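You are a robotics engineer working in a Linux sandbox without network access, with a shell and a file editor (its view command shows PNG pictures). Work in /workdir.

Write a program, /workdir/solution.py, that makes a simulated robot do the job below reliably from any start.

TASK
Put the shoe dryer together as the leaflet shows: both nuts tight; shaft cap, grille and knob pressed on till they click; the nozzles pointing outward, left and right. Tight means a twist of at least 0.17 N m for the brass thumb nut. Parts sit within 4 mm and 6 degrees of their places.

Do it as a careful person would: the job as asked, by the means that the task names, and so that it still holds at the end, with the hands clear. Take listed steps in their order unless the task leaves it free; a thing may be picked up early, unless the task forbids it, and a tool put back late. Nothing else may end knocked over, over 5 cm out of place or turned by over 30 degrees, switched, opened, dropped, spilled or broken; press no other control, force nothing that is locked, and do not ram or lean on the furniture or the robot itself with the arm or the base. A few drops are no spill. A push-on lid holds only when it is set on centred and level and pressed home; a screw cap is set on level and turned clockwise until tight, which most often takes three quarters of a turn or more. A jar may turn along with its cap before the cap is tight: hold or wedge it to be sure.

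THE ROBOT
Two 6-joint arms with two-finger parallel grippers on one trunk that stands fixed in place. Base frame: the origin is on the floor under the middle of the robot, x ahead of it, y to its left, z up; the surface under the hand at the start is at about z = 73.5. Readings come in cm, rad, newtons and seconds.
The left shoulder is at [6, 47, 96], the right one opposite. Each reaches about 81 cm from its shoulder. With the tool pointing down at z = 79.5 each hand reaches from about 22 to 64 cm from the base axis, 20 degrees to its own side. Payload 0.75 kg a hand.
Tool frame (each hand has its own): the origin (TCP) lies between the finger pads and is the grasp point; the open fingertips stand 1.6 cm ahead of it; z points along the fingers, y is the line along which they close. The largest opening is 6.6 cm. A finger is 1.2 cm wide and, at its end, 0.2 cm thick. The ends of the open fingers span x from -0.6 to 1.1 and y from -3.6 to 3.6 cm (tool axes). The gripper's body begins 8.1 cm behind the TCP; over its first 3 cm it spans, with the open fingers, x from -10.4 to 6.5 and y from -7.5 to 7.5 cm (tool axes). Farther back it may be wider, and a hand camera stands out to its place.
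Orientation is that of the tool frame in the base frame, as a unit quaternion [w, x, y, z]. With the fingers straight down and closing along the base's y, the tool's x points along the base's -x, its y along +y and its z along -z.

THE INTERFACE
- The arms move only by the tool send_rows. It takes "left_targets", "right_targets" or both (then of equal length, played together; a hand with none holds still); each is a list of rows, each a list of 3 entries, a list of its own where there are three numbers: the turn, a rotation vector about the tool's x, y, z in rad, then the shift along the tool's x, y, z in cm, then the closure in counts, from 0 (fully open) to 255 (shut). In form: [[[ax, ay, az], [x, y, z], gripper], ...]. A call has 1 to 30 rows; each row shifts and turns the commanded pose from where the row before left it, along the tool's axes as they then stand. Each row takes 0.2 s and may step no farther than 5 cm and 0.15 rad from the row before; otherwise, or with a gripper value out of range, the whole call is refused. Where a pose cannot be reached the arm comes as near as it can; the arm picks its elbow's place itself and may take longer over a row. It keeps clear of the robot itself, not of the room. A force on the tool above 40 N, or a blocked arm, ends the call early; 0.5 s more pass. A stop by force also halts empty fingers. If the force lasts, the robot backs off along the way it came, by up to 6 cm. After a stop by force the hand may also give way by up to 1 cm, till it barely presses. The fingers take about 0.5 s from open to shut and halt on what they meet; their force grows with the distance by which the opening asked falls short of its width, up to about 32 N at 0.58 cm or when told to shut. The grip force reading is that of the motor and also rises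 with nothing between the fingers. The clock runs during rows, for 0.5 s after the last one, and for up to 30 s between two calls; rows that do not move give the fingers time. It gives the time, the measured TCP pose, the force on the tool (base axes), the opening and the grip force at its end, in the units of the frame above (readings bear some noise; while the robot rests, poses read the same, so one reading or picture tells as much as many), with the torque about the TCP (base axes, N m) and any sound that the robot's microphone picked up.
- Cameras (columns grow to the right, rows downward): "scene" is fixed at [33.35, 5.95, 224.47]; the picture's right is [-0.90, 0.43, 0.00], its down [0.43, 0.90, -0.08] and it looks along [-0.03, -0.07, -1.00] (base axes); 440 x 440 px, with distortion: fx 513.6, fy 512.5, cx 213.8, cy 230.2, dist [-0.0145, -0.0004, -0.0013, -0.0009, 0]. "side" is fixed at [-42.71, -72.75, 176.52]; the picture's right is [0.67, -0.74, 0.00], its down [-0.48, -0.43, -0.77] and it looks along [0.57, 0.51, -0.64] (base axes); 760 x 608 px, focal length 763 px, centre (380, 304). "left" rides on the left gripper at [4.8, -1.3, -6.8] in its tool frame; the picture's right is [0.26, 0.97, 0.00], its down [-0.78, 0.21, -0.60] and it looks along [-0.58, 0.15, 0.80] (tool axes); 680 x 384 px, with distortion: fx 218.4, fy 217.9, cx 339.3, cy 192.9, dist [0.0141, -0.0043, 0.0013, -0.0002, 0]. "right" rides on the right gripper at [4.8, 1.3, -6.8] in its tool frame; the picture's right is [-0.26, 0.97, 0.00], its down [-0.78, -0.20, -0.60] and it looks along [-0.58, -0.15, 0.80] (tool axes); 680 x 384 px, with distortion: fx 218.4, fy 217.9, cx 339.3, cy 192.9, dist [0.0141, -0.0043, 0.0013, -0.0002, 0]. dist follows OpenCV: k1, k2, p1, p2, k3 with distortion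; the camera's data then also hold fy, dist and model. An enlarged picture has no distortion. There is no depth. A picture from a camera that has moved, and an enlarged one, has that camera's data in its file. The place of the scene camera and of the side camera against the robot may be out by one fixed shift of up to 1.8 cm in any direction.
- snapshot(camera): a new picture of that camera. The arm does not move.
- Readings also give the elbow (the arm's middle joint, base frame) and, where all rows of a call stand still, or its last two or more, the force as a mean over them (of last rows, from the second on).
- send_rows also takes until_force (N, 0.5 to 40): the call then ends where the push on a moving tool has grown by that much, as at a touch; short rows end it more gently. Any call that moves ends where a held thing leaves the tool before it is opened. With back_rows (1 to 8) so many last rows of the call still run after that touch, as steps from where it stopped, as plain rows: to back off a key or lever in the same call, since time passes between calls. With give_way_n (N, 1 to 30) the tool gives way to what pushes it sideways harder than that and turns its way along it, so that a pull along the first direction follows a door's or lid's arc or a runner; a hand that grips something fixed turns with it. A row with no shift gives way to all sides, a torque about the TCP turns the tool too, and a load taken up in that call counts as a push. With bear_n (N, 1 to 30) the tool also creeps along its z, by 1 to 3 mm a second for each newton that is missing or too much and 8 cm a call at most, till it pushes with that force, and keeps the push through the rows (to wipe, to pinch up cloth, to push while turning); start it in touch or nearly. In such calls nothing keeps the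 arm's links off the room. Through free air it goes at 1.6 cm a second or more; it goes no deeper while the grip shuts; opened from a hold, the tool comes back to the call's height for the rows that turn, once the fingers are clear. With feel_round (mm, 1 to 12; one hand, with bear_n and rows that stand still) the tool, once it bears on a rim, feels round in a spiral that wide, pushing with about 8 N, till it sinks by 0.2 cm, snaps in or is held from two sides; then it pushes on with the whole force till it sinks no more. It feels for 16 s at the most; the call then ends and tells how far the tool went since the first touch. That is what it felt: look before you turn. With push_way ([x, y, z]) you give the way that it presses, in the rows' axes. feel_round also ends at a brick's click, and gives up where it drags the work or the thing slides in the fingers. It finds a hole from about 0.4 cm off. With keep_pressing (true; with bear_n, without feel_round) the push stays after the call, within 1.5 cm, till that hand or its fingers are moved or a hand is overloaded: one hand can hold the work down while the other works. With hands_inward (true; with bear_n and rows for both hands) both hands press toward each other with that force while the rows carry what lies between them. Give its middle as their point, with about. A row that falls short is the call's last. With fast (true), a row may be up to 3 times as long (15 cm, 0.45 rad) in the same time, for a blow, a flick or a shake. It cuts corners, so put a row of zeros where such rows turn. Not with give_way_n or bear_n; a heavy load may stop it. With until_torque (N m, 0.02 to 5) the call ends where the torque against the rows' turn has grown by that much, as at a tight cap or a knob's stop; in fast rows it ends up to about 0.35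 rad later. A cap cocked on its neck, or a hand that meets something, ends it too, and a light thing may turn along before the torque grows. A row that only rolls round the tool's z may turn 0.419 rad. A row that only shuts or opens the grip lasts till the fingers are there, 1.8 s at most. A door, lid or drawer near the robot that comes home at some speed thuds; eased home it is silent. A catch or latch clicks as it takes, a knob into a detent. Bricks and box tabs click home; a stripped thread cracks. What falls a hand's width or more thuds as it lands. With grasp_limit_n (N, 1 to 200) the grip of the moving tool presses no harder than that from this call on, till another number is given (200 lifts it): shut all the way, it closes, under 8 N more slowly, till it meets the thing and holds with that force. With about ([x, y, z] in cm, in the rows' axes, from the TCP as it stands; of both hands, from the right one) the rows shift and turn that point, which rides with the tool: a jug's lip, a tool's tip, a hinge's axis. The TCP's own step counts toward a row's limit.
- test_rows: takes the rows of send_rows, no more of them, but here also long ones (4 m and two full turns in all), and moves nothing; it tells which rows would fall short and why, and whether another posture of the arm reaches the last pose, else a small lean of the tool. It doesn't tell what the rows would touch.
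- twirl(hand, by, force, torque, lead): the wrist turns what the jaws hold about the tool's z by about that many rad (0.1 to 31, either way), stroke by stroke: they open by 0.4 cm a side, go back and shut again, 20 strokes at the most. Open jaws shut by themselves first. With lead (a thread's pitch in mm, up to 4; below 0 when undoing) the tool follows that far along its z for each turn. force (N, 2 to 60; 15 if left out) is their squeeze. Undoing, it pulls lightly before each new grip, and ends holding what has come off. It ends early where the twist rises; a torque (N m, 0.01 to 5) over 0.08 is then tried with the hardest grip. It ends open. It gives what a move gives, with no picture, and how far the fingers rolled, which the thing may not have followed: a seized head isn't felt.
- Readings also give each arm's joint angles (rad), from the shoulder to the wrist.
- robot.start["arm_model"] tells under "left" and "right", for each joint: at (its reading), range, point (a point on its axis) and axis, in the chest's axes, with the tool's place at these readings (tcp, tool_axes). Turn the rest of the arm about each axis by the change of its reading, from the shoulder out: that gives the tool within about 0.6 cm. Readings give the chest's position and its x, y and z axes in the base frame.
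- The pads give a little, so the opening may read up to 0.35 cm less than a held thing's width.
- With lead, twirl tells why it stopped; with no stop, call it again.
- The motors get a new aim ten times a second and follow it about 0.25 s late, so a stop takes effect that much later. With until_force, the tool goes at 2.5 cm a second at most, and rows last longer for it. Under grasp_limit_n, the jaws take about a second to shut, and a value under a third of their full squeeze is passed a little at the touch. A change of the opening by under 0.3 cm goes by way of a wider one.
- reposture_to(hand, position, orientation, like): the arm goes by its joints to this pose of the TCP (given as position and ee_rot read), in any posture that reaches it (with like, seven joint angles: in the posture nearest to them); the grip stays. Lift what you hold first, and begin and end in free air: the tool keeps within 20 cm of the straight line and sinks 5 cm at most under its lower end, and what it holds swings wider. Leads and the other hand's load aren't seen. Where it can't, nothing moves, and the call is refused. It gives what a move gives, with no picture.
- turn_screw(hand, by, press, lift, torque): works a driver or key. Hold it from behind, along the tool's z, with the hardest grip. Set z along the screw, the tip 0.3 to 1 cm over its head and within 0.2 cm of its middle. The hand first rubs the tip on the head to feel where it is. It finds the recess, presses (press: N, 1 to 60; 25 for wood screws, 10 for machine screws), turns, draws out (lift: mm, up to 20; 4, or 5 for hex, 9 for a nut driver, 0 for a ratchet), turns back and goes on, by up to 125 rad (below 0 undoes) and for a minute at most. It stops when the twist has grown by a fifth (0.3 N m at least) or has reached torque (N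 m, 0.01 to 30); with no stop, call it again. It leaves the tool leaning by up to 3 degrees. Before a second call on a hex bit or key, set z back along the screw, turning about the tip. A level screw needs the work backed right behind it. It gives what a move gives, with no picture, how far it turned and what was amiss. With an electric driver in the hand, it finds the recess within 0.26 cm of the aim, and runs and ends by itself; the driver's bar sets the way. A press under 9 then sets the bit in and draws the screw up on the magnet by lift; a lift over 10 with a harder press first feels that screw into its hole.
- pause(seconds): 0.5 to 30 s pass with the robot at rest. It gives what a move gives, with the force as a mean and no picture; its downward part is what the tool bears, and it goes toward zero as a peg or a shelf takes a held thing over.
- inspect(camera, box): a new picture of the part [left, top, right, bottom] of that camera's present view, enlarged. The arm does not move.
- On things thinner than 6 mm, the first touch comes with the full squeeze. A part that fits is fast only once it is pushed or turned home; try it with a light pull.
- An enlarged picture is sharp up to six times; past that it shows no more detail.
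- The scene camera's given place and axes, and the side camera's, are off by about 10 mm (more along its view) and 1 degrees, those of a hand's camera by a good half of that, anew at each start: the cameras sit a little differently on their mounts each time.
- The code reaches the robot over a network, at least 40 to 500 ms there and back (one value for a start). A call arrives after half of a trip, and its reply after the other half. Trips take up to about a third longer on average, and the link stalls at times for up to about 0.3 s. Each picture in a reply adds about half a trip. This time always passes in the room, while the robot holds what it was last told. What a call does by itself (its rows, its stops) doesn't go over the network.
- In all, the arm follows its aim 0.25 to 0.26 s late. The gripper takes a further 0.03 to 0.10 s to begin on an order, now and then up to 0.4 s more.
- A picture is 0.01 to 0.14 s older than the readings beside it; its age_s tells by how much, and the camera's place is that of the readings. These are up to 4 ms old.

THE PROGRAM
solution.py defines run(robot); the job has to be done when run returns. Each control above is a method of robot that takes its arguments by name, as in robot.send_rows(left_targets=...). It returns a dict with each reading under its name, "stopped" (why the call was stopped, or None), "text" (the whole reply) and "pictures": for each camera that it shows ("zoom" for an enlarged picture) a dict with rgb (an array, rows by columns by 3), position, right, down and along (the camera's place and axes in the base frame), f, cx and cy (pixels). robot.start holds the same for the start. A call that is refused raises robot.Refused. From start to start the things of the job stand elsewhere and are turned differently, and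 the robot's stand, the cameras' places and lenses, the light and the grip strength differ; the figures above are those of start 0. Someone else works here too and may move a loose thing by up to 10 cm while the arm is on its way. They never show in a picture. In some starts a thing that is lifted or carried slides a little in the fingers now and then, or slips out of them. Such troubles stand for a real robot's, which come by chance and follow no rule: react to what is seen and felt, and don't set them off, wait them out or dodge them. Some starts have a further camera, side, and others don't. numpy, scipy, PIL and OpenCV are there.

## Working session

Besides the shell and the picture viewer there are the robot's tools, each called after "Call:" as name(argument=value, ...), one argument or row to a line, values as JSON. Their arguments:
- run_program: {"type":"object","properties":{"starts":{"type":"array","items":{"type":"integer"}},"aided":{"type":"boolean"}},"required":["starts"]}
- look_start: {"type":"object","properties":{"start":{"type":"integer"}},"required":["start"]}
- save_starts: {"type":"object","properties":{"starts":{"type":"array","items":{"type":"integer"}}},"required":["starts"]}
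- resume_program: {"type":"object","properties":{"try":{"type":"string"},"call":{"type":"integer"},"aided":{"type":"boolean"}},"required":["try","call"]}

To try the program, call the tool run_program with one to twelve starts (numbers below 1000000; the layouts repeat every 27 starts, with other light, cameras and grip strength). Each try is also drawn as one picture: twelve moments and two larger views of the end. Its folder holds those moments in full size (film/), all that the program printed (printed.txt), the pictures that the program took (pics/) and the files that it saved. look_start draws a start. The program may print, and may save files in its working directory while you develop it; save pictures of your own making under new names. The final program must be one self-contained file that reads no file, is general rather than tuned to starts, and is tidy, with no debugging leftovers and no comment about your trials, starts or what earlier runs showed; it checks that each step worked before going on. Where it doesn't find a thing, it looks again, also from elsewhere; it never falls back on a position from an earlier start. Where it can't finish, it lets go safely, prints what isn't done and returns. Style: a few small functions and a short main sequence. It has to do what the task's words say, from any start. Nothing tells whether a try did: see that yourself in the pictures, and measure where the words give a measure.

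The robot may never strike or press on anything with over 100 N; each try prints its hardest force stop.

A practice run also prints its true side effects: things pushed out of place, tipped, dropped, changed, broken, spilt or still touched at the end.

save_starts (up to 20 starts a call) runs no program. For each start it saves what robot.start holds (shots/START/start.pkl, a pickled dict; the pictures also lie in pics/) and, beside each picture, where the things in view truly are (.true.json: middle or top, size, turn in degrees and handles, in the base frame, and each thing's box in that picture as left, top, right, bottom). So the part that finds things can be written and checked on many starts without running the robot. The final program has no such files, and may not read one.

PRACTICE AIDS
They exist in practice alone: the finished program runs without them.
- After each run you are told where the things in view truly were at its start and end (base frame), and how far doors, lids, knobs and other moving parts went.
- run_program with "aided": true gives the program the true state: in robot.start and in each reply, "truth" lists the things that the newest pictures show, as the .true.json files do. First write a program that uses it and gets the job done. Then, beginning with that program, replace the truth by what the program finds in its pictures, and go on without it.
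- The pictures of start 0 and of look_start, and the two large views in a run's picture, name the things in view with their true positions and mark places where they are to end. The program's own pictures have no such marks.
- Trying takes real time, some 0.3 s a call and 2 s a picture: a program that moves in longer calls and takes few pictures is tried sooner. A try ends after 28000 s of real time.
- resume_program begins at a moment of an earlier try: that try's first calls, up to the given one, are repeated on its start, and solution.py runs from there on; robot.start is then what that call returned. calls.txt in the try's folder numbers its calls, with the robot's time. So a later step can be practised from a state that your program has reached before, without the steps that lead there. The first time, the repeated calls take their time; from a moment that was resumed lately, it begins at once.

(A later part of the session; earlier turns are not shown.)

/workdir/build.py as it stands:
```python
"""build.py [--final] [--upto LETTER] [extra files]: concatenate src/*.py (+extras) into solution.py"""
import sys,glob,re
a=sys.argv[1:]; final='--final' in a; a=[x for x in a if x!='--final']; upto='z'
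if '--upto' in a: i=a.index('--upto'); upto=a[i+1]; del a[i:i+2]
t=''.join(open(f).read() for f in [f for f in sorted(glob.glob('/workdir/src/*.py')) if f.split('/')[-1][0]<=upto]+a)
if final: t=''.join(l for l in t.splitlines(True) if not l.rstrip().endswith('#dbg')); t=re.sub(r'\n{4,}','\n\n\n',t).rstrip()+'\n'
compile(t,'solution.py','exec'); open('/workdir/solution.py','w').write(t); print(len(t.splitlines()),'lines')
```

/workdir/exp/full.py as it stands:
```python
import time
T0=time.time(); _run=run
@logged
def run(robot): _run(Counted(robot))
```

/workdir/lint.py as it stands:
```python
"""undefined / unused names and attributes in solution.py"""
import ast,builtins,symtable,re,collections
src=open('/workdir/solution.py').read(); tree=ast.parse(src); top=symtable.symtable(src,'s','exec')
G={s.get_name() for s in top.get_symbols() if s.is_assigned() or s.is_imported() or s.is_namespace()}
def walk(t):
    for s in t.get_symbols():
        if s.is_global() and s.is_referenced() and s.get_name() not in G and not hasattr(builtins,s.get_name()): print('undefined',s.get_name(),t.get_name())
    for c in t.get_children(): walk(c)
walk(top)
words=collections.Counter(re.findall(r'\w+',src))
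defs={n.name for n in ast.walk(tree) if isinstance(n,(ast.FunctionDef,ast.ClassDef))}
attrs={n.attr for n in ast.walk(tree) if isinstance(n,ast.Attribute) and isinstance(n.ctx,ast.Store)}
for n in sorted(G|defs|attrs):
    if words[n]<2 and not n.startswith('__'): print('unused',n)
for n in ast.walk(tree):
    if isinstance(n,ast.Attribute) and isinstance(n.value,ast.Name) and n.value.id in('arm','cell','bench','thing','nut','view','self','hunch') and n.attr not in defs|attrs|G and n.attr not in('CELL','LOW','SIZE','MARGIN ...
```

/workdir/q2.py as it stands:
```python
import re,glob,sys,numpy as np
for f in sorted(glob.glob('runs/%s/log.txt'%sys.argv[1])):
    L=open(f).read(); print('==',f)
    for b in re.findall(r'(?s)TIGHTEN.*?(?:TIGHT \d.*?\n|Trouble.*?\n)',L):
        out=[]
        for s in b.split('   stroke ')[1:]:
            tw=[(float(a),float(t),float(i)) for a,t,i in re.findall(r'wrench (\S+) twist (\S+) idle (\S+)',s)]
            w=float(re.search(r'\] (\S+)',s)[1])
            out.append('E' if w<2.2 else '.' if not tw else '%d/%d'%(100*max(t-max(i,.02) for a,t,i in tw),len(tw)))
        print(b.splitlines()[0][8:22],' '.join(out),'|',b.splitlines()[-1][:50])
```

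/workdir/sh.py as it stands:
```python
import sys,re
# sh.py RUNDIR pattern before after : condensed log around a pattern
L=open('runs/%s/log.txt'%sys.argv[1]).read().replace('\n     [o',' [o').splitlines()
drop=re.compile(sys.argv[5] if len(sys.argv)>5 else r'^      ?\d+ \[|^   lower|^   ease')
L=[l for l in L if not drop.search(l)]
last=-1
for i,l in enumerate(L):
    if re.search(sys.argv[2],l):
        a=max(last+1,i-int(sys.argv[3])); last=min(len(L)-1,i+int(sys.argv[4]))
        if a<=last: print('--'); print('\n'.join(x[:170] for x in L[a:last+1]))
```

```bash
cd /workdir; python build.py exp/common.py exp/full.py && python lint.py; cp -r src src_034; df -h /workdir | tail -1
```

```text
2597 lines
unused START
unused brief
unused restore
/dev/vda        252G  4.8G   77G   6% /
```

Call:
run_program(
  starts=[99,103,163,166,170,171,173,181,182,188,165,186],
  aided=true,
)

```text
start 99: the program ran to its end; ended at 2041 s after 1339 calls; force stops 0; side effects: none; picture: runs/034_start99/film.png
truly, at the start (base frame, cm): dryer housing middle [53.8, 0.9, 77.5], turned 93.0 degrees; yellow fan wheel middle [29.6, 15.0, 74.6], turned 130.0 degrees; blue filter middle [36.4, 37.8, 76.5], turned -27.0 degrees; green charcoal pot middle [37.2, 3.8, 75.6], turned 16.0 degrees; blue filter middle [34.4, 33.8, 76.5], turned -27.0 degrees; green charcoal pot middle [35.9, -11.9, 75.6], turned 84.0 degrees; dryer lid middle [50.4, 31.9, 74.8], turned -82.0 degrees; long air tube middle [43.9, -45.0, 80.6], turned 70.0 degrees; orange nozzle middle [47.1, -18.0, 77.9], turned 180.0 degrees; long air tube middle [32.9, -22.6, 80.6], turned -110.0 degrees; orange nozzle middle [42.6, -25.8, 77.1], turned 59.0 degrees; short air tube middle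 [69.0, -34.7, 77.6], turned -78.0 degrees; orange nozzle middle [48.1, -33.9, 77.9], turned 20.0 degrees; short air tube middle [73.8, -21.8, 77.6], turned -120.0 degrees; orange nozzle middle [54.0, -47.5, 77.1], turned 156.0 degrees; red shaft cap middle [33.6, -2.1, 74.2], turned 144.0 degrees
truly, at the end (base frame, cm): dryer housing middle [37.5, 2.3, 77.5], turned 96.0 degrees; yellow fan wheel middle [37.5, 2.3, 76.6], turned -77.0 degrees; blue filter middle [38.0, -1.9, 76.7], turned -174.0 degrees; green charcoal pot middle [38.5, -6.8, 76.4], turned 94.0 degrees; blue filter middle [37.1, 6.4, 76.7], turned -174.0 degrees; green charcoal pot middle [36.6, 11.6, 76.4], turned -88.0 degrees; dryer lid middle [37.6, 2.2, 81.0], turned 96.0 degrees; long air tube middle [32.6, 12.1, 87.2], turned 33.0 degrees; orange nozzle middle [34.8, -9.6, 95.7], turned -85.0 degrees; long air tube middle [34.6, -8.3, 87.2], turned -15.0 degrees; orange nozzle middle [40.5, 14.2, 89.7], turned 95.0 degrees; short air tube middle [40.6, 12.7, 84.2], turned 35.0 degrees; orange nozzle middle [32.6, 13.5, 95.7], turned 92.0 degrees; short air tube middle [42.6, -7.5, 84.2], turned -24.0 degrees; orange nozzle middle [42.7, -8.8, 89.7], turned -84.0 degrees; red shaft cap middle [37.5, 2.3, 78.5], turned 35.0 degrees

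start 103: the program ran to its end; ended at 2013 s after 1202 calls; force stops 0; side effects: none; picture: runs/034_start103/film.png
truly, at the start (base frame, cm): dryer housing middle [46.2, -8.3, 77.5], turned 179.0 degrees; yellow fan wheel middle [26.4, -0.1, 74.6], turned -58.0 degrees; blue filter middle [34.1, 29.5, 76.5], turned 0.0 degrees; green charcoal pot middle [31.5, 14.9, 75.6], turned 148.0 degrees; blue filter middle [34.0, 25.1, 76.5], turned 0.0 degrees; green charcoal pot middle [35.5, 7.2, 75.6], turned -153.0 degrees; dryer lid middle [50.8, 18.3, 74.8], turned -89.0 degrees; long air tube middle [52.2, -62.0, 80.6], turned 128.0 degrees; orange nozzle middle [36.8, -30.4, 77.1], turned 37.0 degrees; long air tube middle [54.5, -28.3, 80.6], turned 66.0 degrees; orange nozzle middle [50.5, -37.4, 77.1], turned 12.0 degrees; short air tube middle [53.2, -44.3, 77.6], turned -106.0 degrees; orange nozzle middle [33.1, -45.8, 77.1], turned -171.0 degrees; short air tube middle [33.9, -23.2, 77.6], turned -11.0 degrees; orange nozzle middle [31.8, -54.8, 77.1], turned -40.0 degrees; red shaft cap middle [25.3, 8.4, 74.2], turned 59.0 degrees
truly, at the end (base frame, cm): dryer housing middle [41.8, -8.4, 77.5], turned 177.0 degrees; yellow fan wheel middle [41.8, -8.4, 76.6], turned -139.0 degrees; blue filter middle [37.6, -8.3, 76.7], turned -93.0 degrees; green charcoal pot middle [32.6, -8.0, 76.4], turned 75.0 degrees; blue filter middle [46.1, -8.6, 76.7], turned -93.0 degrees; green charcoal pot middle [51.1, -8.8, 76.4], turned 144.0 degrees; dryer lid middle [41.8, -8.5, 81.0], turned 178.0 degrees; long air tube middle [52.2, -62.0, 80.6], turned 128.0 degrees; orange nozzle middle [36.8, -30.4, 77.1], turned 37.0 degrees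; long air tube middle [54.5, -28.3, 80.6], turned 66.0 degrees; orange nozzle middle [50.5, -37.4, 77.1], turned 12.0 degrees; short air tube middle [53.2, -44.3, 77.6], turned -106.0 degrees; orange nozzle middle [33.1, -45.8, 77.1], turned -171.0 degrees; short air tube middle [33.9, -23.2, 77.6], turned -11.0 degrees; orange nozzle middle [31.8, -54.8, 77.1], turned -40.0 degrees; red shaft cap middle [41.8, -8.4, 78.5], turned -111.0 degrees

start 163: the program ran to its end; ended at 1856 s after 1175 calls; force stops 0; side effects: none; picture: runs/034_start163/film.png
truly, at the start (base frame, cm): dryer housing middle [49.8, -9.2, 77.5], turned -94.0 degrees; yellow fan wheel middle [35.2, -9.5, 74.6], turned 17.0 degrees; blue filter middle [34.8, 35.3, 76.5], turned -16.0 degrees; green charcoal pot middle [34.4, 12.9, 75.6], turned 128.0 degrees; blue filter middle [33.6, 31.0, 76.5], turned -16.0 degrees; green charcoal pot middle [35.0, -0.7, 75.6], turned 81.0 degrees; dryer lid middle [51.3, 22.3, 74.8], turned -84.0 degrees; long air tube middle [70.7, -29.1, 80.6], turned -62.0 degrees; orange nozzle middle [29.8, -22.5, 77.1], turned -119.0 degrees; long air tube middle [63.6, -36.4, 80.6], turned -44.0 degrees; orange nozzle middle [39.8, -36.7, 77.1], turned 97.0 degrees; short air tube middle [73.1, -46.0, 77.6], turned 122.0 degrees; orange nozzle middle [48.2, -39.5, 77.9], turned -19.0 degrees; short air tube middle [64.2, -24.1, 77.6], turned 5.0 degrees; orange nozzle middle [46.9, -64.5, 75.0], turned -57.0 degrees; red shaft cap middle [29.1, -2.9, 74.2], turned 136.0 degrees
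truly, at the end (base frame, cm): dryer housing middle [40.4, -12.0, 77.5], turned -94.0 degrees; yellow fan wheel middle [40.4, -12.1, 76.6], turned 13.0 degrees; blue filter middle [40.2, -16.2, 76.7], turned 176.0 degrees; green charcoal pot middle [39.8, -21.2, 76.4], turned -1.0 degrees; blue filter middle [40.8, -7.9, 76.7], turned 176.0 degrees; green charcoal pot middle [41.0, -2.8, 76.4], turned -36.0 degrees; dryer lid middle [40.4, -12.1, 81.0], turned -94.0 degrees; long air tube middle [43.6, -22.5, 87.2], turned -155.0 degrees; orange nozzle middle [43.5, -23.9, 95.7], turned -95.0 degrees; long air tube middle [45.0, -2.2, 87.2], turned 6.0 degrees; orange nozzle middle [45.1, -0.8, 95.7], turned 86.0 degrees; short air tube middle [35.7, -22.0, 84.2], turned 76.0 degrees; orange nozzle middle [37.3, -0.3, 89.7], turned 85.0 degrees; short air tube middle [37.1, -1.6, 84.2], turned -29.0 degrees; orange nozzle middle [35.6, -23.4, 89.7], turned -95.0 degrees; red shaft cap middle [40.4, -12.0, 78.5], turned 41.0 degrees

start 166: the program ran to its end; ended at 1816 s after 1285 calls; force stops 0; side effects: none; picture: runs/034_start166/film.png
truly, at the start (base frame, cm): dryer housing middle [39.2, -9.2, 77.5], turned 177.0 degrees; yellow fan wheel middle [20.2, 11.9, 74.6], turned -35.0 degrees; blue filter middle [31.8, 35.6, 76.5], turned -11.0 degrees; green charcoal pot middle [29.5, 19.9, 75.6], turned 97.0 degrees; blue filter middle [31.0, 31.3, 76.5], turned -11.0 degrees; green charcoal pot middle [25.8, 3.9, 75.6], turned -8.0 degrees; dryer lid middle [48.0, 17.5, 74.8], turned 82.0 degrees; long air tube middle [52.6, -31.3, 80.6], turned 72.0 degrees; orange nozzle middle [36.6, -22.4, 77.1], turned -26.0 degrees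; long air tube middle [58.7, -25.6, 80.6], turned 166.0 degrees; orange nozzle middle [36.4, -31.1, 77.1], turned 34.0 degrees; short air tube middle [68.0, -45.9, 77.6], turned 96.0 degrees; orange nozzle middle [55.3, -40.7, 77.1], turned 159.0 degrees; short air tube middle [27.8, -32.6, 77.6], turned -144.0 degrees; orange nozzle middle [37.4, -42.7, 77.1], turned 124.0 degrees; red shaft cap middle [34.8, 11.6, 74.2], turned -166.0 degrees
truly, at the end (base frame, cm): dryer housing middle [39.7, -8.9, 77.5], turned 176.0 degrees; yellow fan wheel middle [39.7, -8.9, 76.6], turned 7.0 degrees; blue filter middle [35.5, -8.5, 76.7], turned 87.0 degrees; green charcoal pot middle [30.5, -8.3, 76.4], turned -164.0 degrees; blue filter middle [43.8, -9.1, 76.7], turned 86.0 degrees; green charcoal pot middle [48.9, -9.4, 76.4], turned -115.0 degrees; dryer lid middle [39.7, -8.8, 81.0], turned 177.0 degrees; long air tube middle [49.7, -13.3, 87.2], turned -14.0 degrees; orange nozzle middle [27.9, -12.2, 95.7], turned 176.0 degrees; long air tube middle [29.3, -12.3, 87.2], turned -18.0 degrees; orange nozzle middle [28.3, -4.3, 89.7], turned 176.0 degrees; short air tube middle [29.7, -4.3, 84.2], turned -84.0 degrees; orange nozzle middle [51.1, -13.4, 95.7], turned -4.0 degrees; short air tube middle [50.1, -5.3, 84.2], turned 103.0 degrees; orange nozzle middle [51.5, -5.4, 89.7], turned -3.0 degrees; red shaft cap middle [39.7, -8.9, 78.5], turned -49.0 degrees

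start 170: the program ran to its end; ended at 1671 s after 1079 calls; force stops 0; side effects: none; picture: runs/034_start170/film.png
truly, at the start (base frame, cm): dryer housing middle [44.5, -3.0, 77.5], turned -87.0 degrees; yellow fan wheel middle [29.4, -10.4, 74.6], turned 28.0 degrees; blue filter middle [33.4, 40.1, 76.5], turned 7.0 degrees; green charcoal pot middle [57.3, 6.8, 75.6], turned 60.0 degrees; blue filter middle [33.9, 35.7, 76.5], turned 7.0 degrees; green charcoal pot middle [34.1, 16.9, 75.6], turned 41.0 degrees; dryer lid middle [56.6, 28.1, 74.8], turned 90.0 degrees; long air tube middle [63.1, -54.7, 80.6], turned 79.0 degrees; orange nozzle middle [51.0, -20.9, 77.9], turned 169.0 degrees; long air tube middle [34.8, -21.8, 80.6], turned -52.0 degrees; orange nozzle middle [49.6, -27.8, 77.9], turned 169.0 degrees; short air tube middle [60.4, -6.6, 77.6], turned -172.0 degrees; orange nozzle middle [50.6, -37.7, 77.9], turned 4.0 degrees; short air tube middle [72.5, -23.1, 77.6], turned -174.0 degrees; orange nozzle middle [51.3, -49.0, 77.1], turned 38.0 degrees; red shaft cap middle [39.7, 13.8, 74.2], turned 87.0 degrees
truly, at the end (base frame, cm): dryer housing middle [36.5, -3.3, 77.5], turned -85.0 degrees; yellow fan wheel middle [36.5, -3.4, 76.6], turned -160.0 degrees; blue filter middle [36.2, 0.8, 76.7], turned 5.0 degrees; green charcoal pot middle [35.7, 5.8, 76.4], turned 3.0 degrees; blue filter middle [36.8, -7.5, 76.7], turned 5.0 degrees; green charcoal pot middle [37.2, -12.5, 76.4], turned 87.0 degrees; dryer lid middle [36.4, -3.4, 81.0], turned -85.0 degrees; long air tube middle [41.3, -13.2, 87.2], turned -8.0 degrees; orange nozzle middle [41.4, -14.6, 95.7], turned -85.0 degrees; long air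 tube middle [39.6, 7.1, 87.2], turned -139.0 degrees; orange nozzle middle [33.4, -15.3, 89.7], turned -85.0 degrees; short air tube middle [31.6, 6.4, 84.2], turned 150.0 degrees; orange nozzle middle [39.6, 8.5, 95.7], turned 93.0 degrees; short air tube middle [33.3, -13.9, 84.2], turned 106.0 degrees; orange nozzle middle [31.5, 7.8, 89.7], turned 94.0 degrees; red shaft cap middle [36.5, -3.3, 78.5], turned 102.0 degrees

start 171: the program ran to its end; ended at 1968 s after 1168 calls; force stops 0; side effects: none; picture: runs/034_start171/film.png
truly, at the start (base frame, cm): dryer housing middle [46.5, -4.7, 77.5], turned 92.0 degrees; yellow fan wheel middle [28.3, 0.7, 74.6], turned -73.0 degrees; blue filter middle [28.3, 37.9, 76.5], turned 11.0 degrees; green charcoal pot middle [24.1, -11.9, 75.6], turned 153.0 degrees; blue filter middle [29.1, 33.6, 76.5], turned 11.0 degrees; green charcoal pot middle [31.8, 25.7, 75.6], turned -125.0 degrees; dryer lid middle [44.8, 31.5, 74.8], turned -85.0 degrees; long air tube middle [57.4, -36.2, 80.6], turned -136.0 degrees; orange nozzle middle [37.6, -23.9, 77.1], turned -48.0 degrees; long air tube middle [50.7, -53.3, 80.6], turned 50.0 degrees; orange nozzle middle [33.8, -31.4, 77.1], turned -174.0 degrees; short air tube middle [50.2, -25.2, 77.6], turned 119.0 degrees; orange nozzle middle [43.5, -35.2, 77.9], turned -147.0 degrees; short air tube middle [27.8, -39.7, 77.6], turned -15.0 degrees; orange nozzle middle [58.1, -45.9, 75.0], turned -25.0 degrees; red shaft cap middle [26.3, 21.1, 74.2], turned -14.0 degrees
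truly, at the end (base frame, cm): dryer housing middle [37.6, 0.9, 77.5], turned 93.0 degrees; yellow fan wheel middle [37.7, 0.9, 76.6], turned 100.0 degrees; blue filter middle [37.6, 5.1, 76.7], turned 3.0 degrees; green charcoal pot middle [38.2, -8.2, 76.4], turned -114.0 degrees; blue filter middle [37.9, -3.3, 76.7], turned 3.0 degrees; green charcoal pot middle [37.3, 10.1, 76.4], turned 143.0 degrees; dryer lid middle [37.7, 0.8, 81.0], turned 93.0 degrees; long air tube middle [34.3, -9.6, 87.2], turned -43.0 degrees; orange nozzle middle [42.4, -10.6, 89.7], turned -87.0 degrees; long air tube middle [33.3, 10.8, 87.2], turned -178.0 degrees; orange nozzle middle [34.3, -11.0, 95.7], turned -87.0 degrees; short air tube middle [42.3, -9.2, 84.2], turned -149.0 degrees; orange nozzle middle [41.2, 12.6, 89.7], turned 92.0 degrees; short air tube middle [41.3, 11.2, 84.2], turned -28.0 degrees; orange nozzle middle [33.3, 12.3, 95.7], turned 92.0 degrees; red shaft cap middle [37.6, 0.9, 78.5], turned 104.0 degrees

start 173: the program ran to its end; ended at 1692 s after 1166 calls; force stops 0; side effects: none; picture: runs/034_start173/film.png
truly, at the start (base frame, cm): dryer housing middle [49.0, -8.5, 77.5], turned -90.0 degrees; yellow fan wheel middle [35.9, -8.3, 74.6], turned 171.0 degrees; blue filter middle [34.7, 35.6, 76.5], turned 14.0 degrees; green charcoal pot middle [33.0, 24.0, 75.6], turned 72.0 degrees; blue filter middle [35.7, 31.3, 76.5], turned 14.0 degrees; green charcoal pot middle [32.5, 13.9, 75.6], turned 16.0 degrees; dryer lid middle [50.6, 20.9, 74.8], turned -86.0 degrees; long air tube middle [35.0, -41.1, 80.6], turned 126.0 degrees; orange nozzle middle [43.1, -26.8, 77.1], turned 2.0 degrees; long air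 tube middle [47.4, -59.0, 80.6], turned 177.0 degrees; orange nozzle middle [40.7, -32.8, 77.1], turned -179.0 degrees; short air tube middle [65.4, -14.7, 77.6], turned 124.0 degrees; orange nozzle middle [45.0, -44.8, 77.1], turned -21.0 degrees; short air tube middle [58.7, -26.5, 77.6], turned -24.0 degrees; orange nozzle middle [31.5, -50.6, 77.1], turned 128.0 degrees; red shaft cap middle [63.2, -4.7, 74.2], turned -126.0 degrees
truly, at the end (base frame, cm): dryer housing middle [42.9, -9.0, 77.5], turned -87.0 degrees; yellow fan wheel middle [42.8, -9.0, 76.6], turned 168.0 degrees; blue filter middle [42.7, -4.8, 76.7], turned 3.0 degrees; green charcoal pot middle [42.4, 0.3, 76.4], turned -106.0 degrees; blue filter middle [43.0, -13.1, 76.7], turned 3.0 degrees; green charcoal pot middle [43.3, -18.1, 76.4], turned -118.0 degrees; dryer lid middle [42.8, -9.0, 81.0], turned -87.0 degrees; long air tube middle [47.3, -19.0, 87.2], turned 39.0 degrees; orange nozzle middle [39.5, -20.8, 89.7], turned -87.0 degrees; long air tube middle [46.2, 1.4, 87.2], turned 120.0 degrees; orange nozzle middle [47.4, -20.4, 95.7], turned -86.0 degrees; short air tube middle [39.4, -19.4, 84.2], turned 37.0 degrees; orange nozzle middle [46.1, 2.8, 95.7], turned 93.0 degrees; short air tube middle [38.3, 0.9, 84.2], turned -64.0 degrees; orange nozzle middle [38.3, 2.3, 89.7], turned 93.0 degrees; red shaft cap middle [42.9, -9.0, 78.5], turned -153.0 degrees

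start 181: the program ran to its end; ended at 1563 s after 1096 calls; force stops 0; side effects: none; picture: runs/034_start181/film.png
truly, at the start (base frame, cm): dryer housing middle [39.0, 6.5, 77.5], turned -90.0 degrees; yellow fan wheel middle [22.0, 19.4, 74.6], turned 95.0 degrees; blue filter middle [23.8, 40.2, 76.5], turned 3.0 degrees; green charcoal pot middle [22.0, 50.1, 75.6], turned 126.0 degrees; blue filter middle [24.0, 35.8, 76.5], turned 3.0 degrees; green charcoal pot middle [54.5, 6.5, 75.6], turned -73.0 degrees; dryer lid middle [42.3, 38.9, 74.8], turned -71.0 degrees; long air tube middle [50.2, -23.3, 80.6], turned 29.0 degrees; orange nozzle middle [53.0, -17.9, 75.0], turned -11.0 degrees; long air tube middle [21.3, -23.0, 80.6], turned 34.0 degrees; orange nozzle middle [37.3, -18.6, 77.9], turned 176.0 degrees; short air tube middle [28.6, -30.4, 77.6], turned -152.0 degrees; orange nozzle middle [36.8, -25.6, 77.9], turned 176.0 degrees; short air tube middle [56.2, -10.5, 77.6], turned -103.0 degrees; orange nozzle middle [46.2, -39.9, 77.1], turned -20.0 degrees; brass thumb nut middle [51.1, 15.6, 74.2], turned -116.0 degrees
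truly, at the end (base frame, cm): dryer housing middle [41.1, 6.4, 77.5], turned -92.0 degrees; yellow fan wheel middle [41.1, 6.3, 76.6], turned 68.0 degrees; blue filter middle [41.2, 10.6, 76.7], turned 178.0 degrees; green charcoal pot middle [40.8, -2.9, 76.4], turned -148.0 degrees; blue filter middle [41.0, 2.1, 76.7], turned 178.0 degrees; green charcoal pot middle [41.4, 15.6, 76.4], turned 17.0 degrees; dryer lid middle [41.1, 6.4, 81.0], turned -91.0 degrees; long air tube middle [45.3, 16.6, 87.2], turned -4.0 degrees; orange nozzle middle [36.8, -5.0, 89.7], turned -91.0 degrees; long air tube middle [44.8, -3.8, 87.2], turned -148.0 degrees; orange nozzle middle [37.4, 18.2, 89.7], turned 86.0 degrees; short air tube middle [36.8, -3.6, 84.2], turned -166.0 degrees; orange nozzle middle [45.4, 18.0, 95.7], turned 88.0 degrees; short air tube middle [37.3, 16.8, 84.2], turned 158.0 degrees; orange nozzle middle [44.9, -5.2, 95.7], turned -90.0 degrees; brass thumb nut middle [46.7, 6.2, 80.8], turned -8.0 degrees

start 182: the program ran to its end; ended at 1109 s after 964 calls; force stops 0; side effects: none; picture: runs/034_start182/film.png
truly, at the start (base frame, cm): dryer housing middle [43.4, 2.9, 77.5], turned -94.0 degrees; yellow fan wheel middle [27.1, 9.1, 74.6], turned 108.0 degrees; blue filter middle [30.8, 41.9, 76.5], turned -21.0 degrees; green charcoal pot middle [29.6, 19.9, 75.6], turned -119.0 degrees; blue filter middle [29.2, 37.8, 76.5], turned -21.0 degrees; green charcoal pot middle [58.5, 8.2, 75.6], turned 9.0 degrees; dryer lid middle [46.1, 33.0, 74.8], turned -83.0 degrees; long air tube middle [72.6, -24.1, 80.6], turned 107.0 degrees; orange nozzle middle [42.1, -18.0, 77.9], turned 180.0 degrees; long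 air tube middle [64.2, -36.8, 80.6], turned -18.0 degrees; orange nozzle middle [62.0, -20.9, 77.1], turned 119.0 degrees; short air tube middle [26.1, -18.6, 77.6], turned 72.0 degrees; orange nozzle middle [52.0, -36.7, 77.1], turned -15.0 degrees; short air tube middle [56.6, -6.9, 77.6], turned -64.0 degrees; orange nozzle middle [41.4, -45.0, 77.1], turned 7.0 degrees; red shaft cap middle [29.6, -8.3, 74.2], turned 17.0 degrees
truly, at the end (base frame, cm): dryer housing middle [34.5, 0.5, 77.5], turned -100.0 degrees; yellow fan wheel middle [34.6, 0.5, 76.6], turned 98.0 degrees; blue filter middle [51.2, -48.8, 76.7], turned 41.0 degrees; green charcoal pot middle [29.6, 19.9, 75.6], turned -119.0 degrees; blue filter middle [43.9, -52.3, 76.7], turned 5.0 degrees; green charcoal pot middle [58.5, 8.2, 75.6], turned 9.0 degrees; dryer lid middle [46.1, 33.0, 74.8], turned -83.0 degrees; long air tube middle [72.6, -24.1, 80.6], turned 107.0 degrees; orange nozzle middle [42.1, -18.0, 77.9], turned 180.0 degrees; long air tube middle [64.2, -36.8, 80.6], turned -18.0 degrees; orange nozzle middle [62.0, -20.9, 77.1], turned 119.0 degrees; short air tube middle [26.1, -18.6, 77.6], turned 72.0 degrees; orange nozzle middle [52.0, -36.7, 77.1], turned -15.0 degrees; short air tube middle [56.6, -6.9, 77.6], turned -64.0 degrees; orange nozzle middle [41.4, -45.0, 77.1], turned 7.0 degrees; red shaft cap middle [34.5, 0.5, 78.5], turned -89.0 degrees

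start 188: the program ran to its end; ended at 2198 s after 1398 calls; force stops 0; side effects: none; picture: runs/034_start188/film.png
truly, at the start (base frame, cm): dryer housing middle [50.2, -4.3, 77.5], turned -174.0 degrees; yellow fan wheel middle [50.4, 10.8, 74.6], turned 176.0 degrees; blue filter middle [36.9, 30.7, 76.5], turned 26.0 degrees; green charcoal pot middle [58.3, 11.4, 75.6], turned 1.0 degrees; blue filter middle [38.9, 26.8, 76.5], turned 26.0 degrees; green charcoal pot middle [29.9, 27.4, 75.6], turned 74.0 degrees; dryer lid middle [57.7, 34.6, 74.8], turned -104.0 degrees; long air tube middle [46.1, -47.1, 80.6], turned -128.0 degrees; orange nozzle middle [35.5, -19.9, 77.1], turned 164.0 degrees; long air tube middle [59.8, -43.6, 80.6], turned -12.0 degrees; orange nozzle middle [55.4, -26.9, 77.1], turned 76.0 degrees; short air tube middle [30.9, -3.6, 77.6], turned -131.0 degrees; orange nozzle middle [47.1, -32.0, 77.9], turned -180.0 degrees; short air tube middle [66.6, -18.9, 77.6], turned -179.0 degrees; orange nozzle middle [37.7, -48.7, 75.0], turned -109.0 degrees; red shaft cap middle [38.6, 11.2, 74.2], turned -134.0 degrees
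truly, at the end (base frame, cm): dryer housing middle [46.0, -3.7, 77.5], turned -173.0 degrees; yellow fan wheel middle [46.0, -3.6, 76.6], turned 140.0 degrees; blue filter middle [41.9, -4.2, 76.7], turned 97.0 degrees; green charcoal pot middle [36.9, -4.8, 76.4], turned 56.0 degrees; blue filter middle [50.2, -3.2, 76.7], turned -83.0 degrees; green charcoal pot middle [55.1, -2.6, 76.4], turned 50.0 degrees; dryer lid middle [46.1, -3.7, 81.0], turned -173.0 degrees; long air tube middle [56.7, -6.5, 87.2], turned 138.0 degrees; orange nozzle middle [35.1, -8.9, 95.7], turned -175.0 degrees; long air tube middle [36.4, -8.8, 87.2], turned 174.0 degrees; orange nozzle middle [57.1, 1.7, 89.7], turned 7.0 degrees; short air tube middle [55.7, 1.5, 84.2], turned 151.0 degrees; orange nozzle middle [58.1, -6.4, 95.7], turned 7.0 degrees; short air tube middle [35.5, -0.8, 84.2], turned 127.0 degrees; orange nozzle middle [34.0, -0.9, 89.7], turned -174.0 degrees; red shaft cap middle [46.0, -3.7, 78.5], turned -26.0 degrees

start 165: the program ran to its end; ended at 1882 s after 1310 calls; force stops 1, the hardest at 40 N; side effects: none; picture: runs/034_start165/film.png
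truly, at the start (base frame, cm): dryer housing middle [52.5, 1.6, 77.5], turned 120.0 degrees; yellow fan wheel middle [31.6, 9.8, 74.6], turned -140.0 degrees; blue filter middle [37.2, 45.6, 76.5], turned -26.0 degrees; green charcoal pot middle [30.0, 26.3, 75.6], turned -149.0 degrees; blue filter middle [35.3, 41.6, 76.5], turned -26.0 degrees; green charcoal pot middle [37.7, 22.4, 75.6], turned 60.0 degrees; dryer lid middle [54.0, 34.5, 74.8], turned -76.0 degrees; long air tube middle [35.2, -29.0, 80.6], turned -83.0 degrees; orange nozzle middle [49.3, -18.9, 77.9], turned -180.0 degrees; long air tube middle [36.2, -40.0, 80.6], turned 172.0 degrees; orange nozzle middle [40.7, -20.3, 77.1], turned 17.0 degrees; short air tube middle [41.7, -49.5, 77.6], turned 134.0 degrees; orange nozzle middle [49.1, -30.0, 77.9], turned -180.0 degrees; short air tube middle [53.3, -47.1, 77.6], turned 151.0 degrees; orange nozzle middle [67.2, -37.2, 77.1], turned -159.0 degrees; red shaft cap middle [35.9, -3.6, 74.2], turned 23.0 degrees
truly, at the end (base frame, cm): dryer housing middle [44.1, 3.8, 77.5], turned 124.0 degrees; yellow fan wheel middle [44.1, 3.8, 76.6], turned 78.0 degrees; blue filter middle [46.4, 0.4, 76.7], turned 34.0 degrees; green charcoal pot middle [49.1, -3.9, 76.4], turned -103.0 degrees; blue filter middle [41.7, 7.3, 76.7], turned 34.0 degrees; green charcoal pot middle [39.0, 11.4, 76.4], turned -81.0 degrees; dryer lid middle [44.1, 3.9, 81.0], turned 124.0 degrees; long air tube middle [46.4, -6.8, 87.2], turned 159.0 degrees; orange nozzle middle [47.2, -7.9, 95.7], turned -55.0 degrees; long air tube middle [35.1, 10.2, 87.2], turned 91.0 degrees; orange nozzle middle [41.0, 15.7, 89.7], turned 124.0 degrees; short air tube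 middle [53.1, -2.3, 84.2], turned 30.0 degrees; orange nozzle middle [34.4, 11.4, 95.7], turned 122.0 degrees; short air tube middle [41.7, 14.6, 84.2], turned 178.0 degrees; orange nozzle middle [54.0, -3.4, 89.7], turned -56.0 degrees; red shaft cap middle [44.1, 3.8, 78.5], turned -68.0 degrees

start 186: the program ran to its end; ended at 1662 s after 1245 calls; force stops 0; side effects: none; picture: runs/034_start186/film.png
truly, at the start (base frame, cm): dryer housing middle [48.7, -7.0, 77.5], turned -90.0 degrees; yellow fan wheel middle [32.4, 3.8, 74.6], turned 105.0 degrees; blue filter middle [31.2, 28.6, 76.5], turned 30.0 degrees; green charcoal pot middle [34.9, -5.3, 75.6], turned -168.0 degrees; blue filter middle [33.4, 24.8, 76.5], turned 30.0 degrees; green charcoal pot middle [43.0, 36.1, 75.6], turned -49.0 degrees; dryer lid middle [57.3, 25.3, 74.8], turned -81.0 degrees; long air tube middle [38.0, -27.9, 80.6], turned -95.0 degrees; orange nozzle middle [63.4, -19.6, 77.1], turned 75.0 degrees; long air tube middle [32.6, -38.3, 80.6], turned -43.0 degrees; orange nozzle middle [47.5, -32.1, 77.9], turned 171.0 degrees; short air tube middle [35.6, -21.6, 77.6], turned -145.0 degrees; orange nozzle middle [46.4, -39.0, 77.9], turned 171.0 degrees; short air tube middle [76.9, -36.3, 77.6], turned 62.0 degrees; orange nozzle middle [53.9, -56.6, 77.1], turned 30.0 degrees; red shaft cap middle [43.1, 13.9, 74.2], turned -64.0 degrees
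truly, at the end (base frame, cm): dryer housing middle [35.9, -2.9, 77.5], turned -91.0 degrees; yellow fan wheel middle [35.9, -2.8, 76.6], turned -121.0 degrees; blue filter middle [35.8, -7.0, 76.7], turned -1.0 degrees; green charcoal pot middle [35.7, -12.0, 76.4], turned -76.0 degrees; blue filter middle [36.0, 1.3, 76.7], turned -1.0 degrees; green charcoal pot middle [36.1, 6.3, 76.4], turned -139.0 degrees; dryer lid middle [35.9, -2.9, 81.0], turned -90.0 degrees; long air tube middle [39.9, -13.1, 87.2], turned 171.0 degrees; orange nozzle middle [32.1, 8.8, 89.7], turned 89.0 degrees; long air tube middle [40.0, 7.4, 87.2], turned -128.0 degrees; orange nozzle middle [39.9, -14.4, 95.7], turned -90.0 degrees; short air tube middle [32.0, 7.4, 84.2], turned 165.0 degrees; orange nozzle middle [31.8, -14.4, 89.7], turned -91.0 degrees; short air tube middle [31.9, -13.0, 84.2], turned 7.0 degrees; orange nozzle middle [40.0, 8.8, 95.7], turned 90.0 degrees; red shaft cap middle [35.9, -2.9, 78.4], turned -57.0 degrees
```

```bash
cd /workdir; for d in runs/034_start*; do echo == $d; grep "^Trouble\|^Stopped\|Not done\|put together\|Error" $d/log.txt | uniq -c; done; python q2.py '034_start*' | cut -c1-150
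```

```text
== runs/034_start103
      1 Trouble: the nut is not in the fingers
      3 Trouble: no nut is to be seen
      1 Trouble: the nut does not go in
      1 Trouble: the nut is not where it was
      6 Trouble: no nut is to be seen
      1 Stopped: no nut is to be seen
      1 Not done: nut, grille, knob, long tube, long tube, short tube, short tube, nozzle, nozzle, nozzle, nozzle
== runs/034_start163
      1 Trouble: the pot is not where it was
      1 The shoe dryer is put together.
== runs/034_start165
      1 Trouble: the cap is not where it was
      1 Trouble: the nut is not tight yet
      1 The shoe dryer is put together.
== runs/034_start166
      1 Trouble: the fan is not where it was
      1 Trouble: the nozzle does not sit right
      1 The shoe dryer is put together.
== runs/034_start170
      1 Trouble: the nut is not in the fingers
      1 The shoe dryer is put together.
== runs/034_start171
      1 The shoe dryer is put together.
== runs/034_start173
      1 The shoe dryer is put together.
== runs/034_start181
      1 Trouble: the cap is not where it was
      1 Trouble: the nut is not tight yet
      1 The shoe dryer is put together.
== runs/034_start182
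      1 Trouble: the filter does not sit right
      1 Trouble: the filter has swung round in the fingers
      2 Trouble: something keeps the filter off the table
      1 Trouble: the filter is not where it was
      1 Trouble: the filter has swung round in the fingers
      1 Trouble: the filter does not sit right
      1 Trouble: the filter does not go in
      1 Trouble: something keeps the filter off the table
      1 Trouble: the filter has swung round in the fingers
      1 Trouble: the filter is not where it was
      1 Trouble: there is no way to get at the part
      1 Stopped: there is no way to get at the part
      1 Not done: filter, filter, pot, pot, lid, nut, nut, grille, knob, long tube, long tube, short tube, short tube, nozzle, nozzle, nozzle, nozzle
== runs/034_start186
      1 Trouble: the fan is not where it was
      1 Trouble: the nut is not in the fingers
      1 The shoe dryer is put together.
== runs/034_start188
      1 Trouble: the seat of the filter is not where it was
      1 Trouble: the nozzle has swung round in the fingers
      1 Trouble: the nozzle did not stay where it was put
      1 Trouble: the right hand's camera does not find the housing
      1 Trouble: the nozzle does not sit right
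      1 The shoe dryer is put together.
== runs/034_start99
      1 Trouble: the pot is not where it was
      1 Trouble: the cap does not click
      1 The shoe dryer is put together.
== runs/034_start103/log.txt
right 2.8 3.90 . . . . . . . . . . 27/5 27/2 |   TIGHT 2 38.7 [0.21 0.04 0.11]
== runs/034_start163/log.txt
right 2.7 3.90 . . . . . . . . . . 26/4 26/3 |   TIGHT 2 38.7 [ 0.07  0.04 -0.03]
right 2.7 3.90 . . . . . . . . . . . 27/5 30/2 |   TIGHT 2 42.2 [0.18 0.05 0.14]
== runs/034_start165/log.txt
left 3.5 3.900 . . . . . . . . . 26/5 32/3 |   TIGHT 2 38.4 [-0.03 -0.14  0.01]
left 6.5 3.900 . 27/8 26/7 |   TIGHT 2 7.0 [-0.04 -0.15  0.64]
left 6.1 3.900 . . . 5/14 . . . . . 35/5 21/5 |   TIGHT 2 42.2 [-0.07 -0.14  0.05]
== runs/034_start166/log.txt
right 2.7 3.90 . . . . . . . . . . 28/5 38/2 |   TIGHT 2 38.6 [ 0.14 -0.07 -0.01]
right 2.7 3.90 . . . . . . . . . . 28/3 28/2 |   TIGHT 2 38.4 [-0.01 -0.06  0.11]
== runs/034_start170/log.txt
right 2.8 3.90 . . . . . . . . . . 30/3 34/2 |   TIGHT 2 38.9 [0.1  0.04 0.07]
right 2.7 3.90 . . . . . . . . . . 28/4 32/2 |   TIGHT 2 38.7 [0.15 0.05 0.16]
== runs/034_start171/log.txt
left 4.6 3.900 . . . . . . . . . . 30/4 34/2 |   TIGHT 2 38.7 [-0.09  0.03  0.09]
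left 2.7 3.900 . . . . . . . . . . 27/6 36/2 |   TIGHT 2 39.0 [-0.12 -0.02  0.11]
== runs/034_start173/log.txt
right 3.0 3.90 . . . . . . . . . . 30/5 34/2 |   TIGHT 2 39.7 [ 0.06  0.04 -0.03]
right 2.7 3.90 . . . . . . . . . . 32/6 32/2 |   TIGHT 2 39.3 [0.13 0.01 0.07]
== runs/034_start181/log.txt
left 3.5 3.900 . . . . . . . . . . E |   TIGHT 0 39.8 [ 0.05 -0.16  0.02]
left 4.8 3.900 24/6 24/6 |   TIGHT 2 40.6 [ 0.   -0.12  0.02]
left 2.7 3.900 . . . . . . . . . 28/5 32/2 |   TIGHT 2 38.4 [ 0.09 -0.16  0.16]
== runs/034_start182/log.txt
== runs/034_start186/log.txt
right 2.7 3.90 . . . . . . . . . . 31/5 28/2 |   TIGHT 2 38.6 [-0.   -0.06 -0.04]
right 2.7 3.90 . . . . . . . . . . 28/4 34/2 |   TIGHT 2 38.7 [0.06 0.01 0.06]
== runs/034_start188/log.txt
left 7.5 3.900 . 31/6 . . . . . . . . 27/4 21/3 |   TIGHT 2 38.9 [-0.14 -0.06  0.02]
right 2.7 3.90 . 20/5 . . . . . . . . 23/7 32/6 |   TIGHT 2 40.4 [-0.04 -0.01 -0.02]
== runs/034_start99/log.txt
left 6.1 3.900 . . . . . . . . . . 26/4 27/3 |   TIGHT 2 39.2 [-0.18  0.06  0.14]
left 2.9 3.900 . . . . . . . . . . 27/4 26/2 |   TIGHT 2 39.3 [-0.03  0.14  0.15]
```

```bash
cd /workdir; python sh.py 034_start103 "nut is not in the fingers" 40 60 | cut -c1-150
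```

```text
--
   stroke 15.2 twist 0.05 idle 0.04 [ 1.1  3.1 -1. ] 2.34 None
  track nut 0.61 144 0.61 [0.17 0.15 0.03] [ 0.03 -0.14 -0.27] [o111] c486
   nut [0.54 0.32 0.13] tool [ 0.04 -0.09  0.72  0.75 -0.59 -0.41]
   stroke 19.0 twist 0.02 idle -0.0 [-7.1 -6.1  1.5] 2.33 None
  track nut 0.64 144 0.64 [ 0.03 -0.01 -0.05] [-0.01 -0.22 -0.5 ] [o112] c494
   nut [0.57 0.31 0.13] tool [-0.01 -0.21 -0.17 -0.92  0.07 -0.21]
   stroke 22.8 twist 0.02 idle 0.02 [-2.5 -0.8  3.8] 2.34 None
  track nut 0.62 144 0.62 [ 0.03  0.03 -0.13] [ 0.02 -0.07  0.03] [o113] c501
   nut [0.6  0.35 0.06] tool [ 0.01 -0.23 -0.44 -0.82  0.2  -0.21]
   stroke 26.5 twist 0.07 idle 0.02 [ 1.   5.7 -6.6] 2.31 None
  track nut 0.62 144 0.62 [ 0.06  0.09 -0.05] [-0.07 -0.07 -0.82] [o114] c509
   nut [0.66 0.43 0.06] tool [-0.03 -0.12  0.5   0.01 -0.09 -0.68]
   stroke 30.3 twist 0.03 idle 0.0 [-3.7 -3.9  3.2] 2.34 None
  track nut 0.67 144 0.67 [ 0.01 -0.02 -0.04] [ 0.17 -0.04  2.18] [o115] c517
   nut [0.66 0.42 0.07] tool [ 0.13 -0.   -0.12 -0.47  0.1  -0.35]
   stroke 34.1 twist 0.01 idle 0.02 [-3.5 -0.9  0.9] 2.31 None
  track nut 0.68 144 0.68 [ 0.01 -0.01 -0.02] [-0.02 -0.13 -0.76] [o116] c524
   nut [0.68 0.41 0.11] tool [-0.11 -0.19 -0.57 -1.2   0.62 -0.  ]
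   stroke 37.9 twist -0.14 idle 0.01 [-1.3 -1.1  1. ] 2.32 stopped in row 5 (right hand): the torque grew by the amount asked; th
    wrench -1.834 twist -0.08 idle 0.01 [2.8 2.1 0.9] 2.28
    wrench -1.753 twist 0.23 idle 0.01 [-3.1 -2.8  0.6] 2.29
    wrench -1.707 twist 0.21 idle 0.01 [ 2.3 -0.6  4.5] 2.29
    wrench -1.656 twist 0.23 idle 0.01 [-4.5 -6.1  0.5] 2.29
    wrench -1.614 twist 0.3 idle 0.01 [-0.6 -0.3  4. ] 2.29
  track nut 0.65 144 0.65 [-0.03 -0.   -0.05] [ 0.09 -0.02  0.98] [o117] c537
   nut [0.65 0.41 0.07] tool [-0.02 -0.2   0.02 -0.58  0.    1.05]
   stroke 38.6 twist -0.15 idle -0.01 [1.1 1.5 0.5] 2.34 stopped in row 3 (right hand): the torque grew by the amount asked; th
    wrench -2.273 twist -0.07 idle -0.01 [0.4 1.  0.3] 2.33
    wrench -2.209 twist 0.3 idle -0.01 [-0.9 -1.   0.9] 2.33
  housing 0.72 338 [ 0.2   0.33 -0.06] [ 0.04  0.13 -2.33] [o118] c546
  track nut 0.67 144 0.67 [-0.46 -0.34  0.03] [-0.35  1.34  0.08] [o119] c547
  TIGHT 2 38.7 [0.21 0.04 0.11]
== done nut call 547 cpu 46 wall 649
MOVE nut right True 3.8 [ 26.76 -46.62  75.41] [-0.12  0.   -0.99] [ 41.42 -14.18  80.7 ]
  travel right [ 27.17 -46.62  79.73] risk 1.2 32
  track nut 0.73 143 0.73 [-0.6  -0.13  0.34] [-0.03  0.12  0.01] [o120] c550
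  track nut 0.64 144 0.64 [-0.06  0.03  0.06] [ 0.08 -0.03 -0.11] [o121] c552
  at pick [-0.13  0.03 -0.01]
  hold 0.15 82 1.3 [-0.25 -0.17 -0.08 -0.33 -0.3  -0.09] [o122] c558
  travel right [ 41.14 -14.21  86.44] risk 1.0 28
Trouble: the nut is not in the fingers
  travel right [  2. -80. 106.] risk 1.1 31
  housing 0.56 959 [-0.1  -0.03 -0.04] [-0.01  0.03 -0.04] [o123] c571
  found nozzle 0.43 [ 30.5 -53.7  73.4] 1.0 [o124] c571
  housing 0.56 959 [-0.1  -0.03 -0.04] [-0.01  0.03 -0.04] [o125] c580
  found nozzle 0.44 [ 30.5 -53.7  73.4] 1.0 [o126] c580
  travel left [28.4  0.  91.5] risk 1.1 33 [o127] c583
  travel left [30.4 24.  91.5] risk 0.5 14 [o128] c585
  travel left [30.4 46.  91.5] risk 0.4 12 [o129] c587
  travel left [52.4 36.  91.5] risk 0.5 14 [o130] c589
  travel left [53.72 17.54 90.08] risk 0.5 15 [o131] c591
  travel left [48.71  0.23 97.92] risk 0.2 5 [o132] c593
  travel left [ 24.  66. 106.] risk 0.9 27
  travel right [ 52.4 -42.   91.5] risk 1.0 30 [o133] c596
  travel right [ 30.4 -50.   91.5] risk 0.5 13 [o134] c598
  travel right [ 30.4 -26.   91.5] risk 0.5 14 [o135] c600
Trouble: no nut is to be seen
  travel right [  2. -80. 106.] risk 1.4 40
  housing 0.56 959 [-0.1  -0.03 -0.04] [-0.01  0.03 -0.04] [o136] c611
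  found nozzle 0.44 [ 30.5 -53.7  73.4] 1.0 [o137] c611
  housing 0.56 959 [-0.1  -0.03 -0.04] [-0.01  0.03 -0.04] [o138] c620
  found nozzle 0.42 [ 30.5 -53.7  73.4] 1.0 [o139] c620
  travel left [28.4  0.  91.5] risk 1.1 33 [o140] c623
  travel left [30.4 24.  91.5] risk 0.5 13 [o141] c625
  travel left [30.4 46.  91.5] risk 0.4 12 [o142] c627
  travel left [52.4 36.  91.5] risk 0.5 14 [o143] c629
  travel left [53.72 17.54 90.08] risk 0.5 15 [o144] c631
  travel left [48.71  0.23 97.92] risk 0.2 5 [o145] c633
  travel left [ 24.  66. 106.] risk 0.9 27
  travel right [ 52.4 -42.   91.5] risk 1.0 30 [o146] c636
  travel right [ 30.4 -50.   91.5] risk 0.5 13 [o147] c638
  travel right [ 37.12 -27.8   91.5 ] risk 0.7 21 [o148] c640
Trouble: no nut is to be seen
  travel right [  2. -80. 106.] risk 1.3 37
  housing 0.56 959 [-0.1  -0.03 -0.04] [-0.01  0.03 -0.03] [o149] c651
  found long tube 0.56 [ 54.16 -28.35  73.5 ] 1.0
  found long tube 0.5 [ 51.76 -61.97  73.5 ] 1.0
  found nozzle 0.63 [ 48.99 -37.4   73.26] 1.0
  found nozzle 0.6 [ 34.26 -45.44  73.42] 1.0
  found nozzle 0.57 [ 35.46 -30.95  73.25] 1.0
  found nozzle 0.4 [ 30.5 -53.7  73.4] 1.0
  found short tube 0.6 [ 52.82 -44.26  73.5 ] 1.0
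  found short tube 0.58 [ 33.64 -23.26  73.5 ] 1.0
  found knob 0.62 [ 62.21 -32.84  73.5 ] 1.0 [o150] c651
  housing 0.56 959 [-0.1  -0.03 -0.04] [-0.01  0.03 -0.04] [o151] c660
  found nozzle 0.44 [ 30.5 -53.7  73.4] 1.0 [o152] c660
  travel left [28.4  0.  91.5] risk 1.1 33 [o153] c663
  travel left [30.4 24.  91.5] risk 0.5 13 [o154] c665
  travel left [30.4 46.  91.5] risk 0.4 12 [o155] c667
  travel left [52.4 36.  91.5] risk 0.5 14 [o156] c669
  travel left [53.72 17.54 90.08] risk 0.5 15 [o157] c671
  travel left [48.71  0.23 97.92] risk 0.2 5 [o158] c673
  travel left [ 24.  66. 106.] risk 0.9 27
  travel right [ 52.4 -42.   91.5] risk 1.0 30 [o159] c676
  travel right [ 30.4 -50.   91.5] risk 0.5 13 [o160] c678
  travel right [ 30.4 -26.  103.5] risk 0.5 14 [o161] c680
Trouble: no nut is to be seen
  travel right [  2. -80. 106.] risk 1.4 40
  housing 0.56 959 [-0.1  -0.03 -0.04] [-0.01  0.03 -0.04] [o162] c691
  found nozzle 0.42 [ 30.5 -53.7  73.4] 1.0 [o163] c691
  housing 0.56 959 [-0.1  -0.03 -0.04] [-0.01  0.03 -0.03] [o164] c700
```

```bash
cd /workdir; python sh.py 034_start170 "nut is not in the fingers" 14 10 | cut -c1-150; python sh.py 034_start186 "nut is not in the fingers" 14 10 | cut -c1-150
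```

```text
--
  hold 0.67 430 2.52 [-0.02  0.   -0.03 -0.18 -0.17  0.07] [o088] c344
   in 0.05 [0. 0. 1.]
  track lid 0.73 574 0.73 [-0.01 -0.01 -0.07] [ 0.11 -0.04  0.  ] [o089] c348
  FINAL lid False [ 0.   -0.1  -0.02  0.01  0.09  0.06]
== done lid call 348 cpu 28 wall 370
MOVE nut right True 2.1 [ 30.22 -42.06  75.41] [-0.06 -0.11 -0.99] [41.11 -3.11 80.7 ]
  travel left [ 24.  66. 106.] risk 1.0 30
  travel right [ 30.42 -41.71  79.73] risk 0.7 19
  track nut 0.72 142 0.72 [-0.68 -0.51 -0.02] [ 0.05 -0.09  0.02] [o090] c351
  track nut 0.69 142 0.69 [0.02 0.02 0.12] [0.04 0.08 0.05] [o091] c353
  at pick [-0.1  -0.08 -0.04]
  hold 0.56 143 2.32 [ 0.    0.12 -0.15 -0.52  1.59 -0.13] [o092] c359
  travel right [40.95 -2.94 86.27] risk 0.9 27
    TEXT 360 heard: thud
Trouble: the nut is not in the fingers
  travel right [ 24. -66. 106.] risk 0.7 21
  housing 0.64 934 [-0.03 -0.14 -0.01] [ 0.04 -0.    0.11] [o093] c371
  found nut 0.77 [ 39.87 -28.11  73.5 ] 1.0
  found nut 0.71 [ 30.81 -41.55  73.5 ] 1.0
  found knob 0.62 [ 38.65 -33.38  73.5 ] 1.0 [o094] c371
MOVE nut right True 2.1 [ 31.1  -41.48  75.45] [ 0.  0. -1.] [41.11 -3.11 80.7 ]
  travel right [ 31.1  -41.48  79.66] risk 0.6 18
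  track nut 0.61 143 0.61 [-0.27 -0.03  0.14] [-0.01  0.11 -0.  ] [o095] c373
  track nut 0.57 144 0.57 [ 0.    0.03 -0.  ] [ 0.04  0.18 -0.02] [o096] c375
  at pick [ 0.03 -0.01 -0.01]
--
  seat 0.0 0 [0. 0. 0.] load off [ 0.02  0.11  2.81  0.1  -0.21 -0.39] [o120] c453
  hold 0.65 248 2.52 [-0.    0.01 -0.09 -0.41 -0.15 -0.01] [o121] c470
   in 0.04 [0. 0. 1.]
  track lid 0.71 445 0.71 [-0.03 -0.04 -0.05] [ 0.05 -0.21 -0.1 ] [o122] c474
  FINAL lid False [ 0.14 -0.09 -0.01 -0.07 -0.21 -0.07]
== done lid call 474 cpu 43 wall 454
MOVE nut right True 1.6 [ 45.59 -52.76  75.72] [ 0.    0.01 -1.  ] [41.47 -3.66 80.7 ]
  travel left [ 24.  66. 106.] risk 1.1 32
  travel right [ 45.59 -52.78  79.93] risk 0.6 16
  track nut 0.63 144 0.63 [ 0.04 -0.33  0.03] [-0.01  0.07  0.17] [o123] c478
  track nut 0.59 142 0.59 [ 0.01  0.   -0.01] [-0.04 -0.1  -0.24] [o124] c480
  at pick [-0.07  0.05 -0.12]
  hold 0.32 100 1.32 [ 0.76  0.5   2.13  0.22 11.46 -0.03] [o125] c486
  travel right [41.85 -4.13 88.66] risk 1.3 38
Trouble: the nut is not in the fingers
  travel right [ 24. -66. 106.] risk 0.6 16
  housing 0.57 936 [ 0.07 -0.1  -0.  ] [-0.   -0.02 -0.17] [o126] c498
  found nut 0.64 [ 46.43 -53.05  73.5 ] 1.0 [o127] c498
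MOVE nut right True 1.7 [ 46.58 -53.31  75.45] [ 0.  0. -1.] [41.47 -3.66 80.7 ]
  travel right [ 46.58 -53.31  79.66] risk 0.6 18
  track nut 0.55 144 0.55 [-0.24  0.16  0.31] [-0.11  0.01 -0.09] [o128] c500
  track nut 0.5 144 0.5 [ 0.02 -0.05 -0.05] [-0.05 -0.16  0.15] [o129] c502
  at pick [-0.15 -0.06 -0.07]
  hold 0.54 144 2.32 [ 0.16 -0.1   0.01 -0.76  1.86  0.  ] [o130] c510
  travel right [41.78 -3.44 86.45] risk 0.8 22
```

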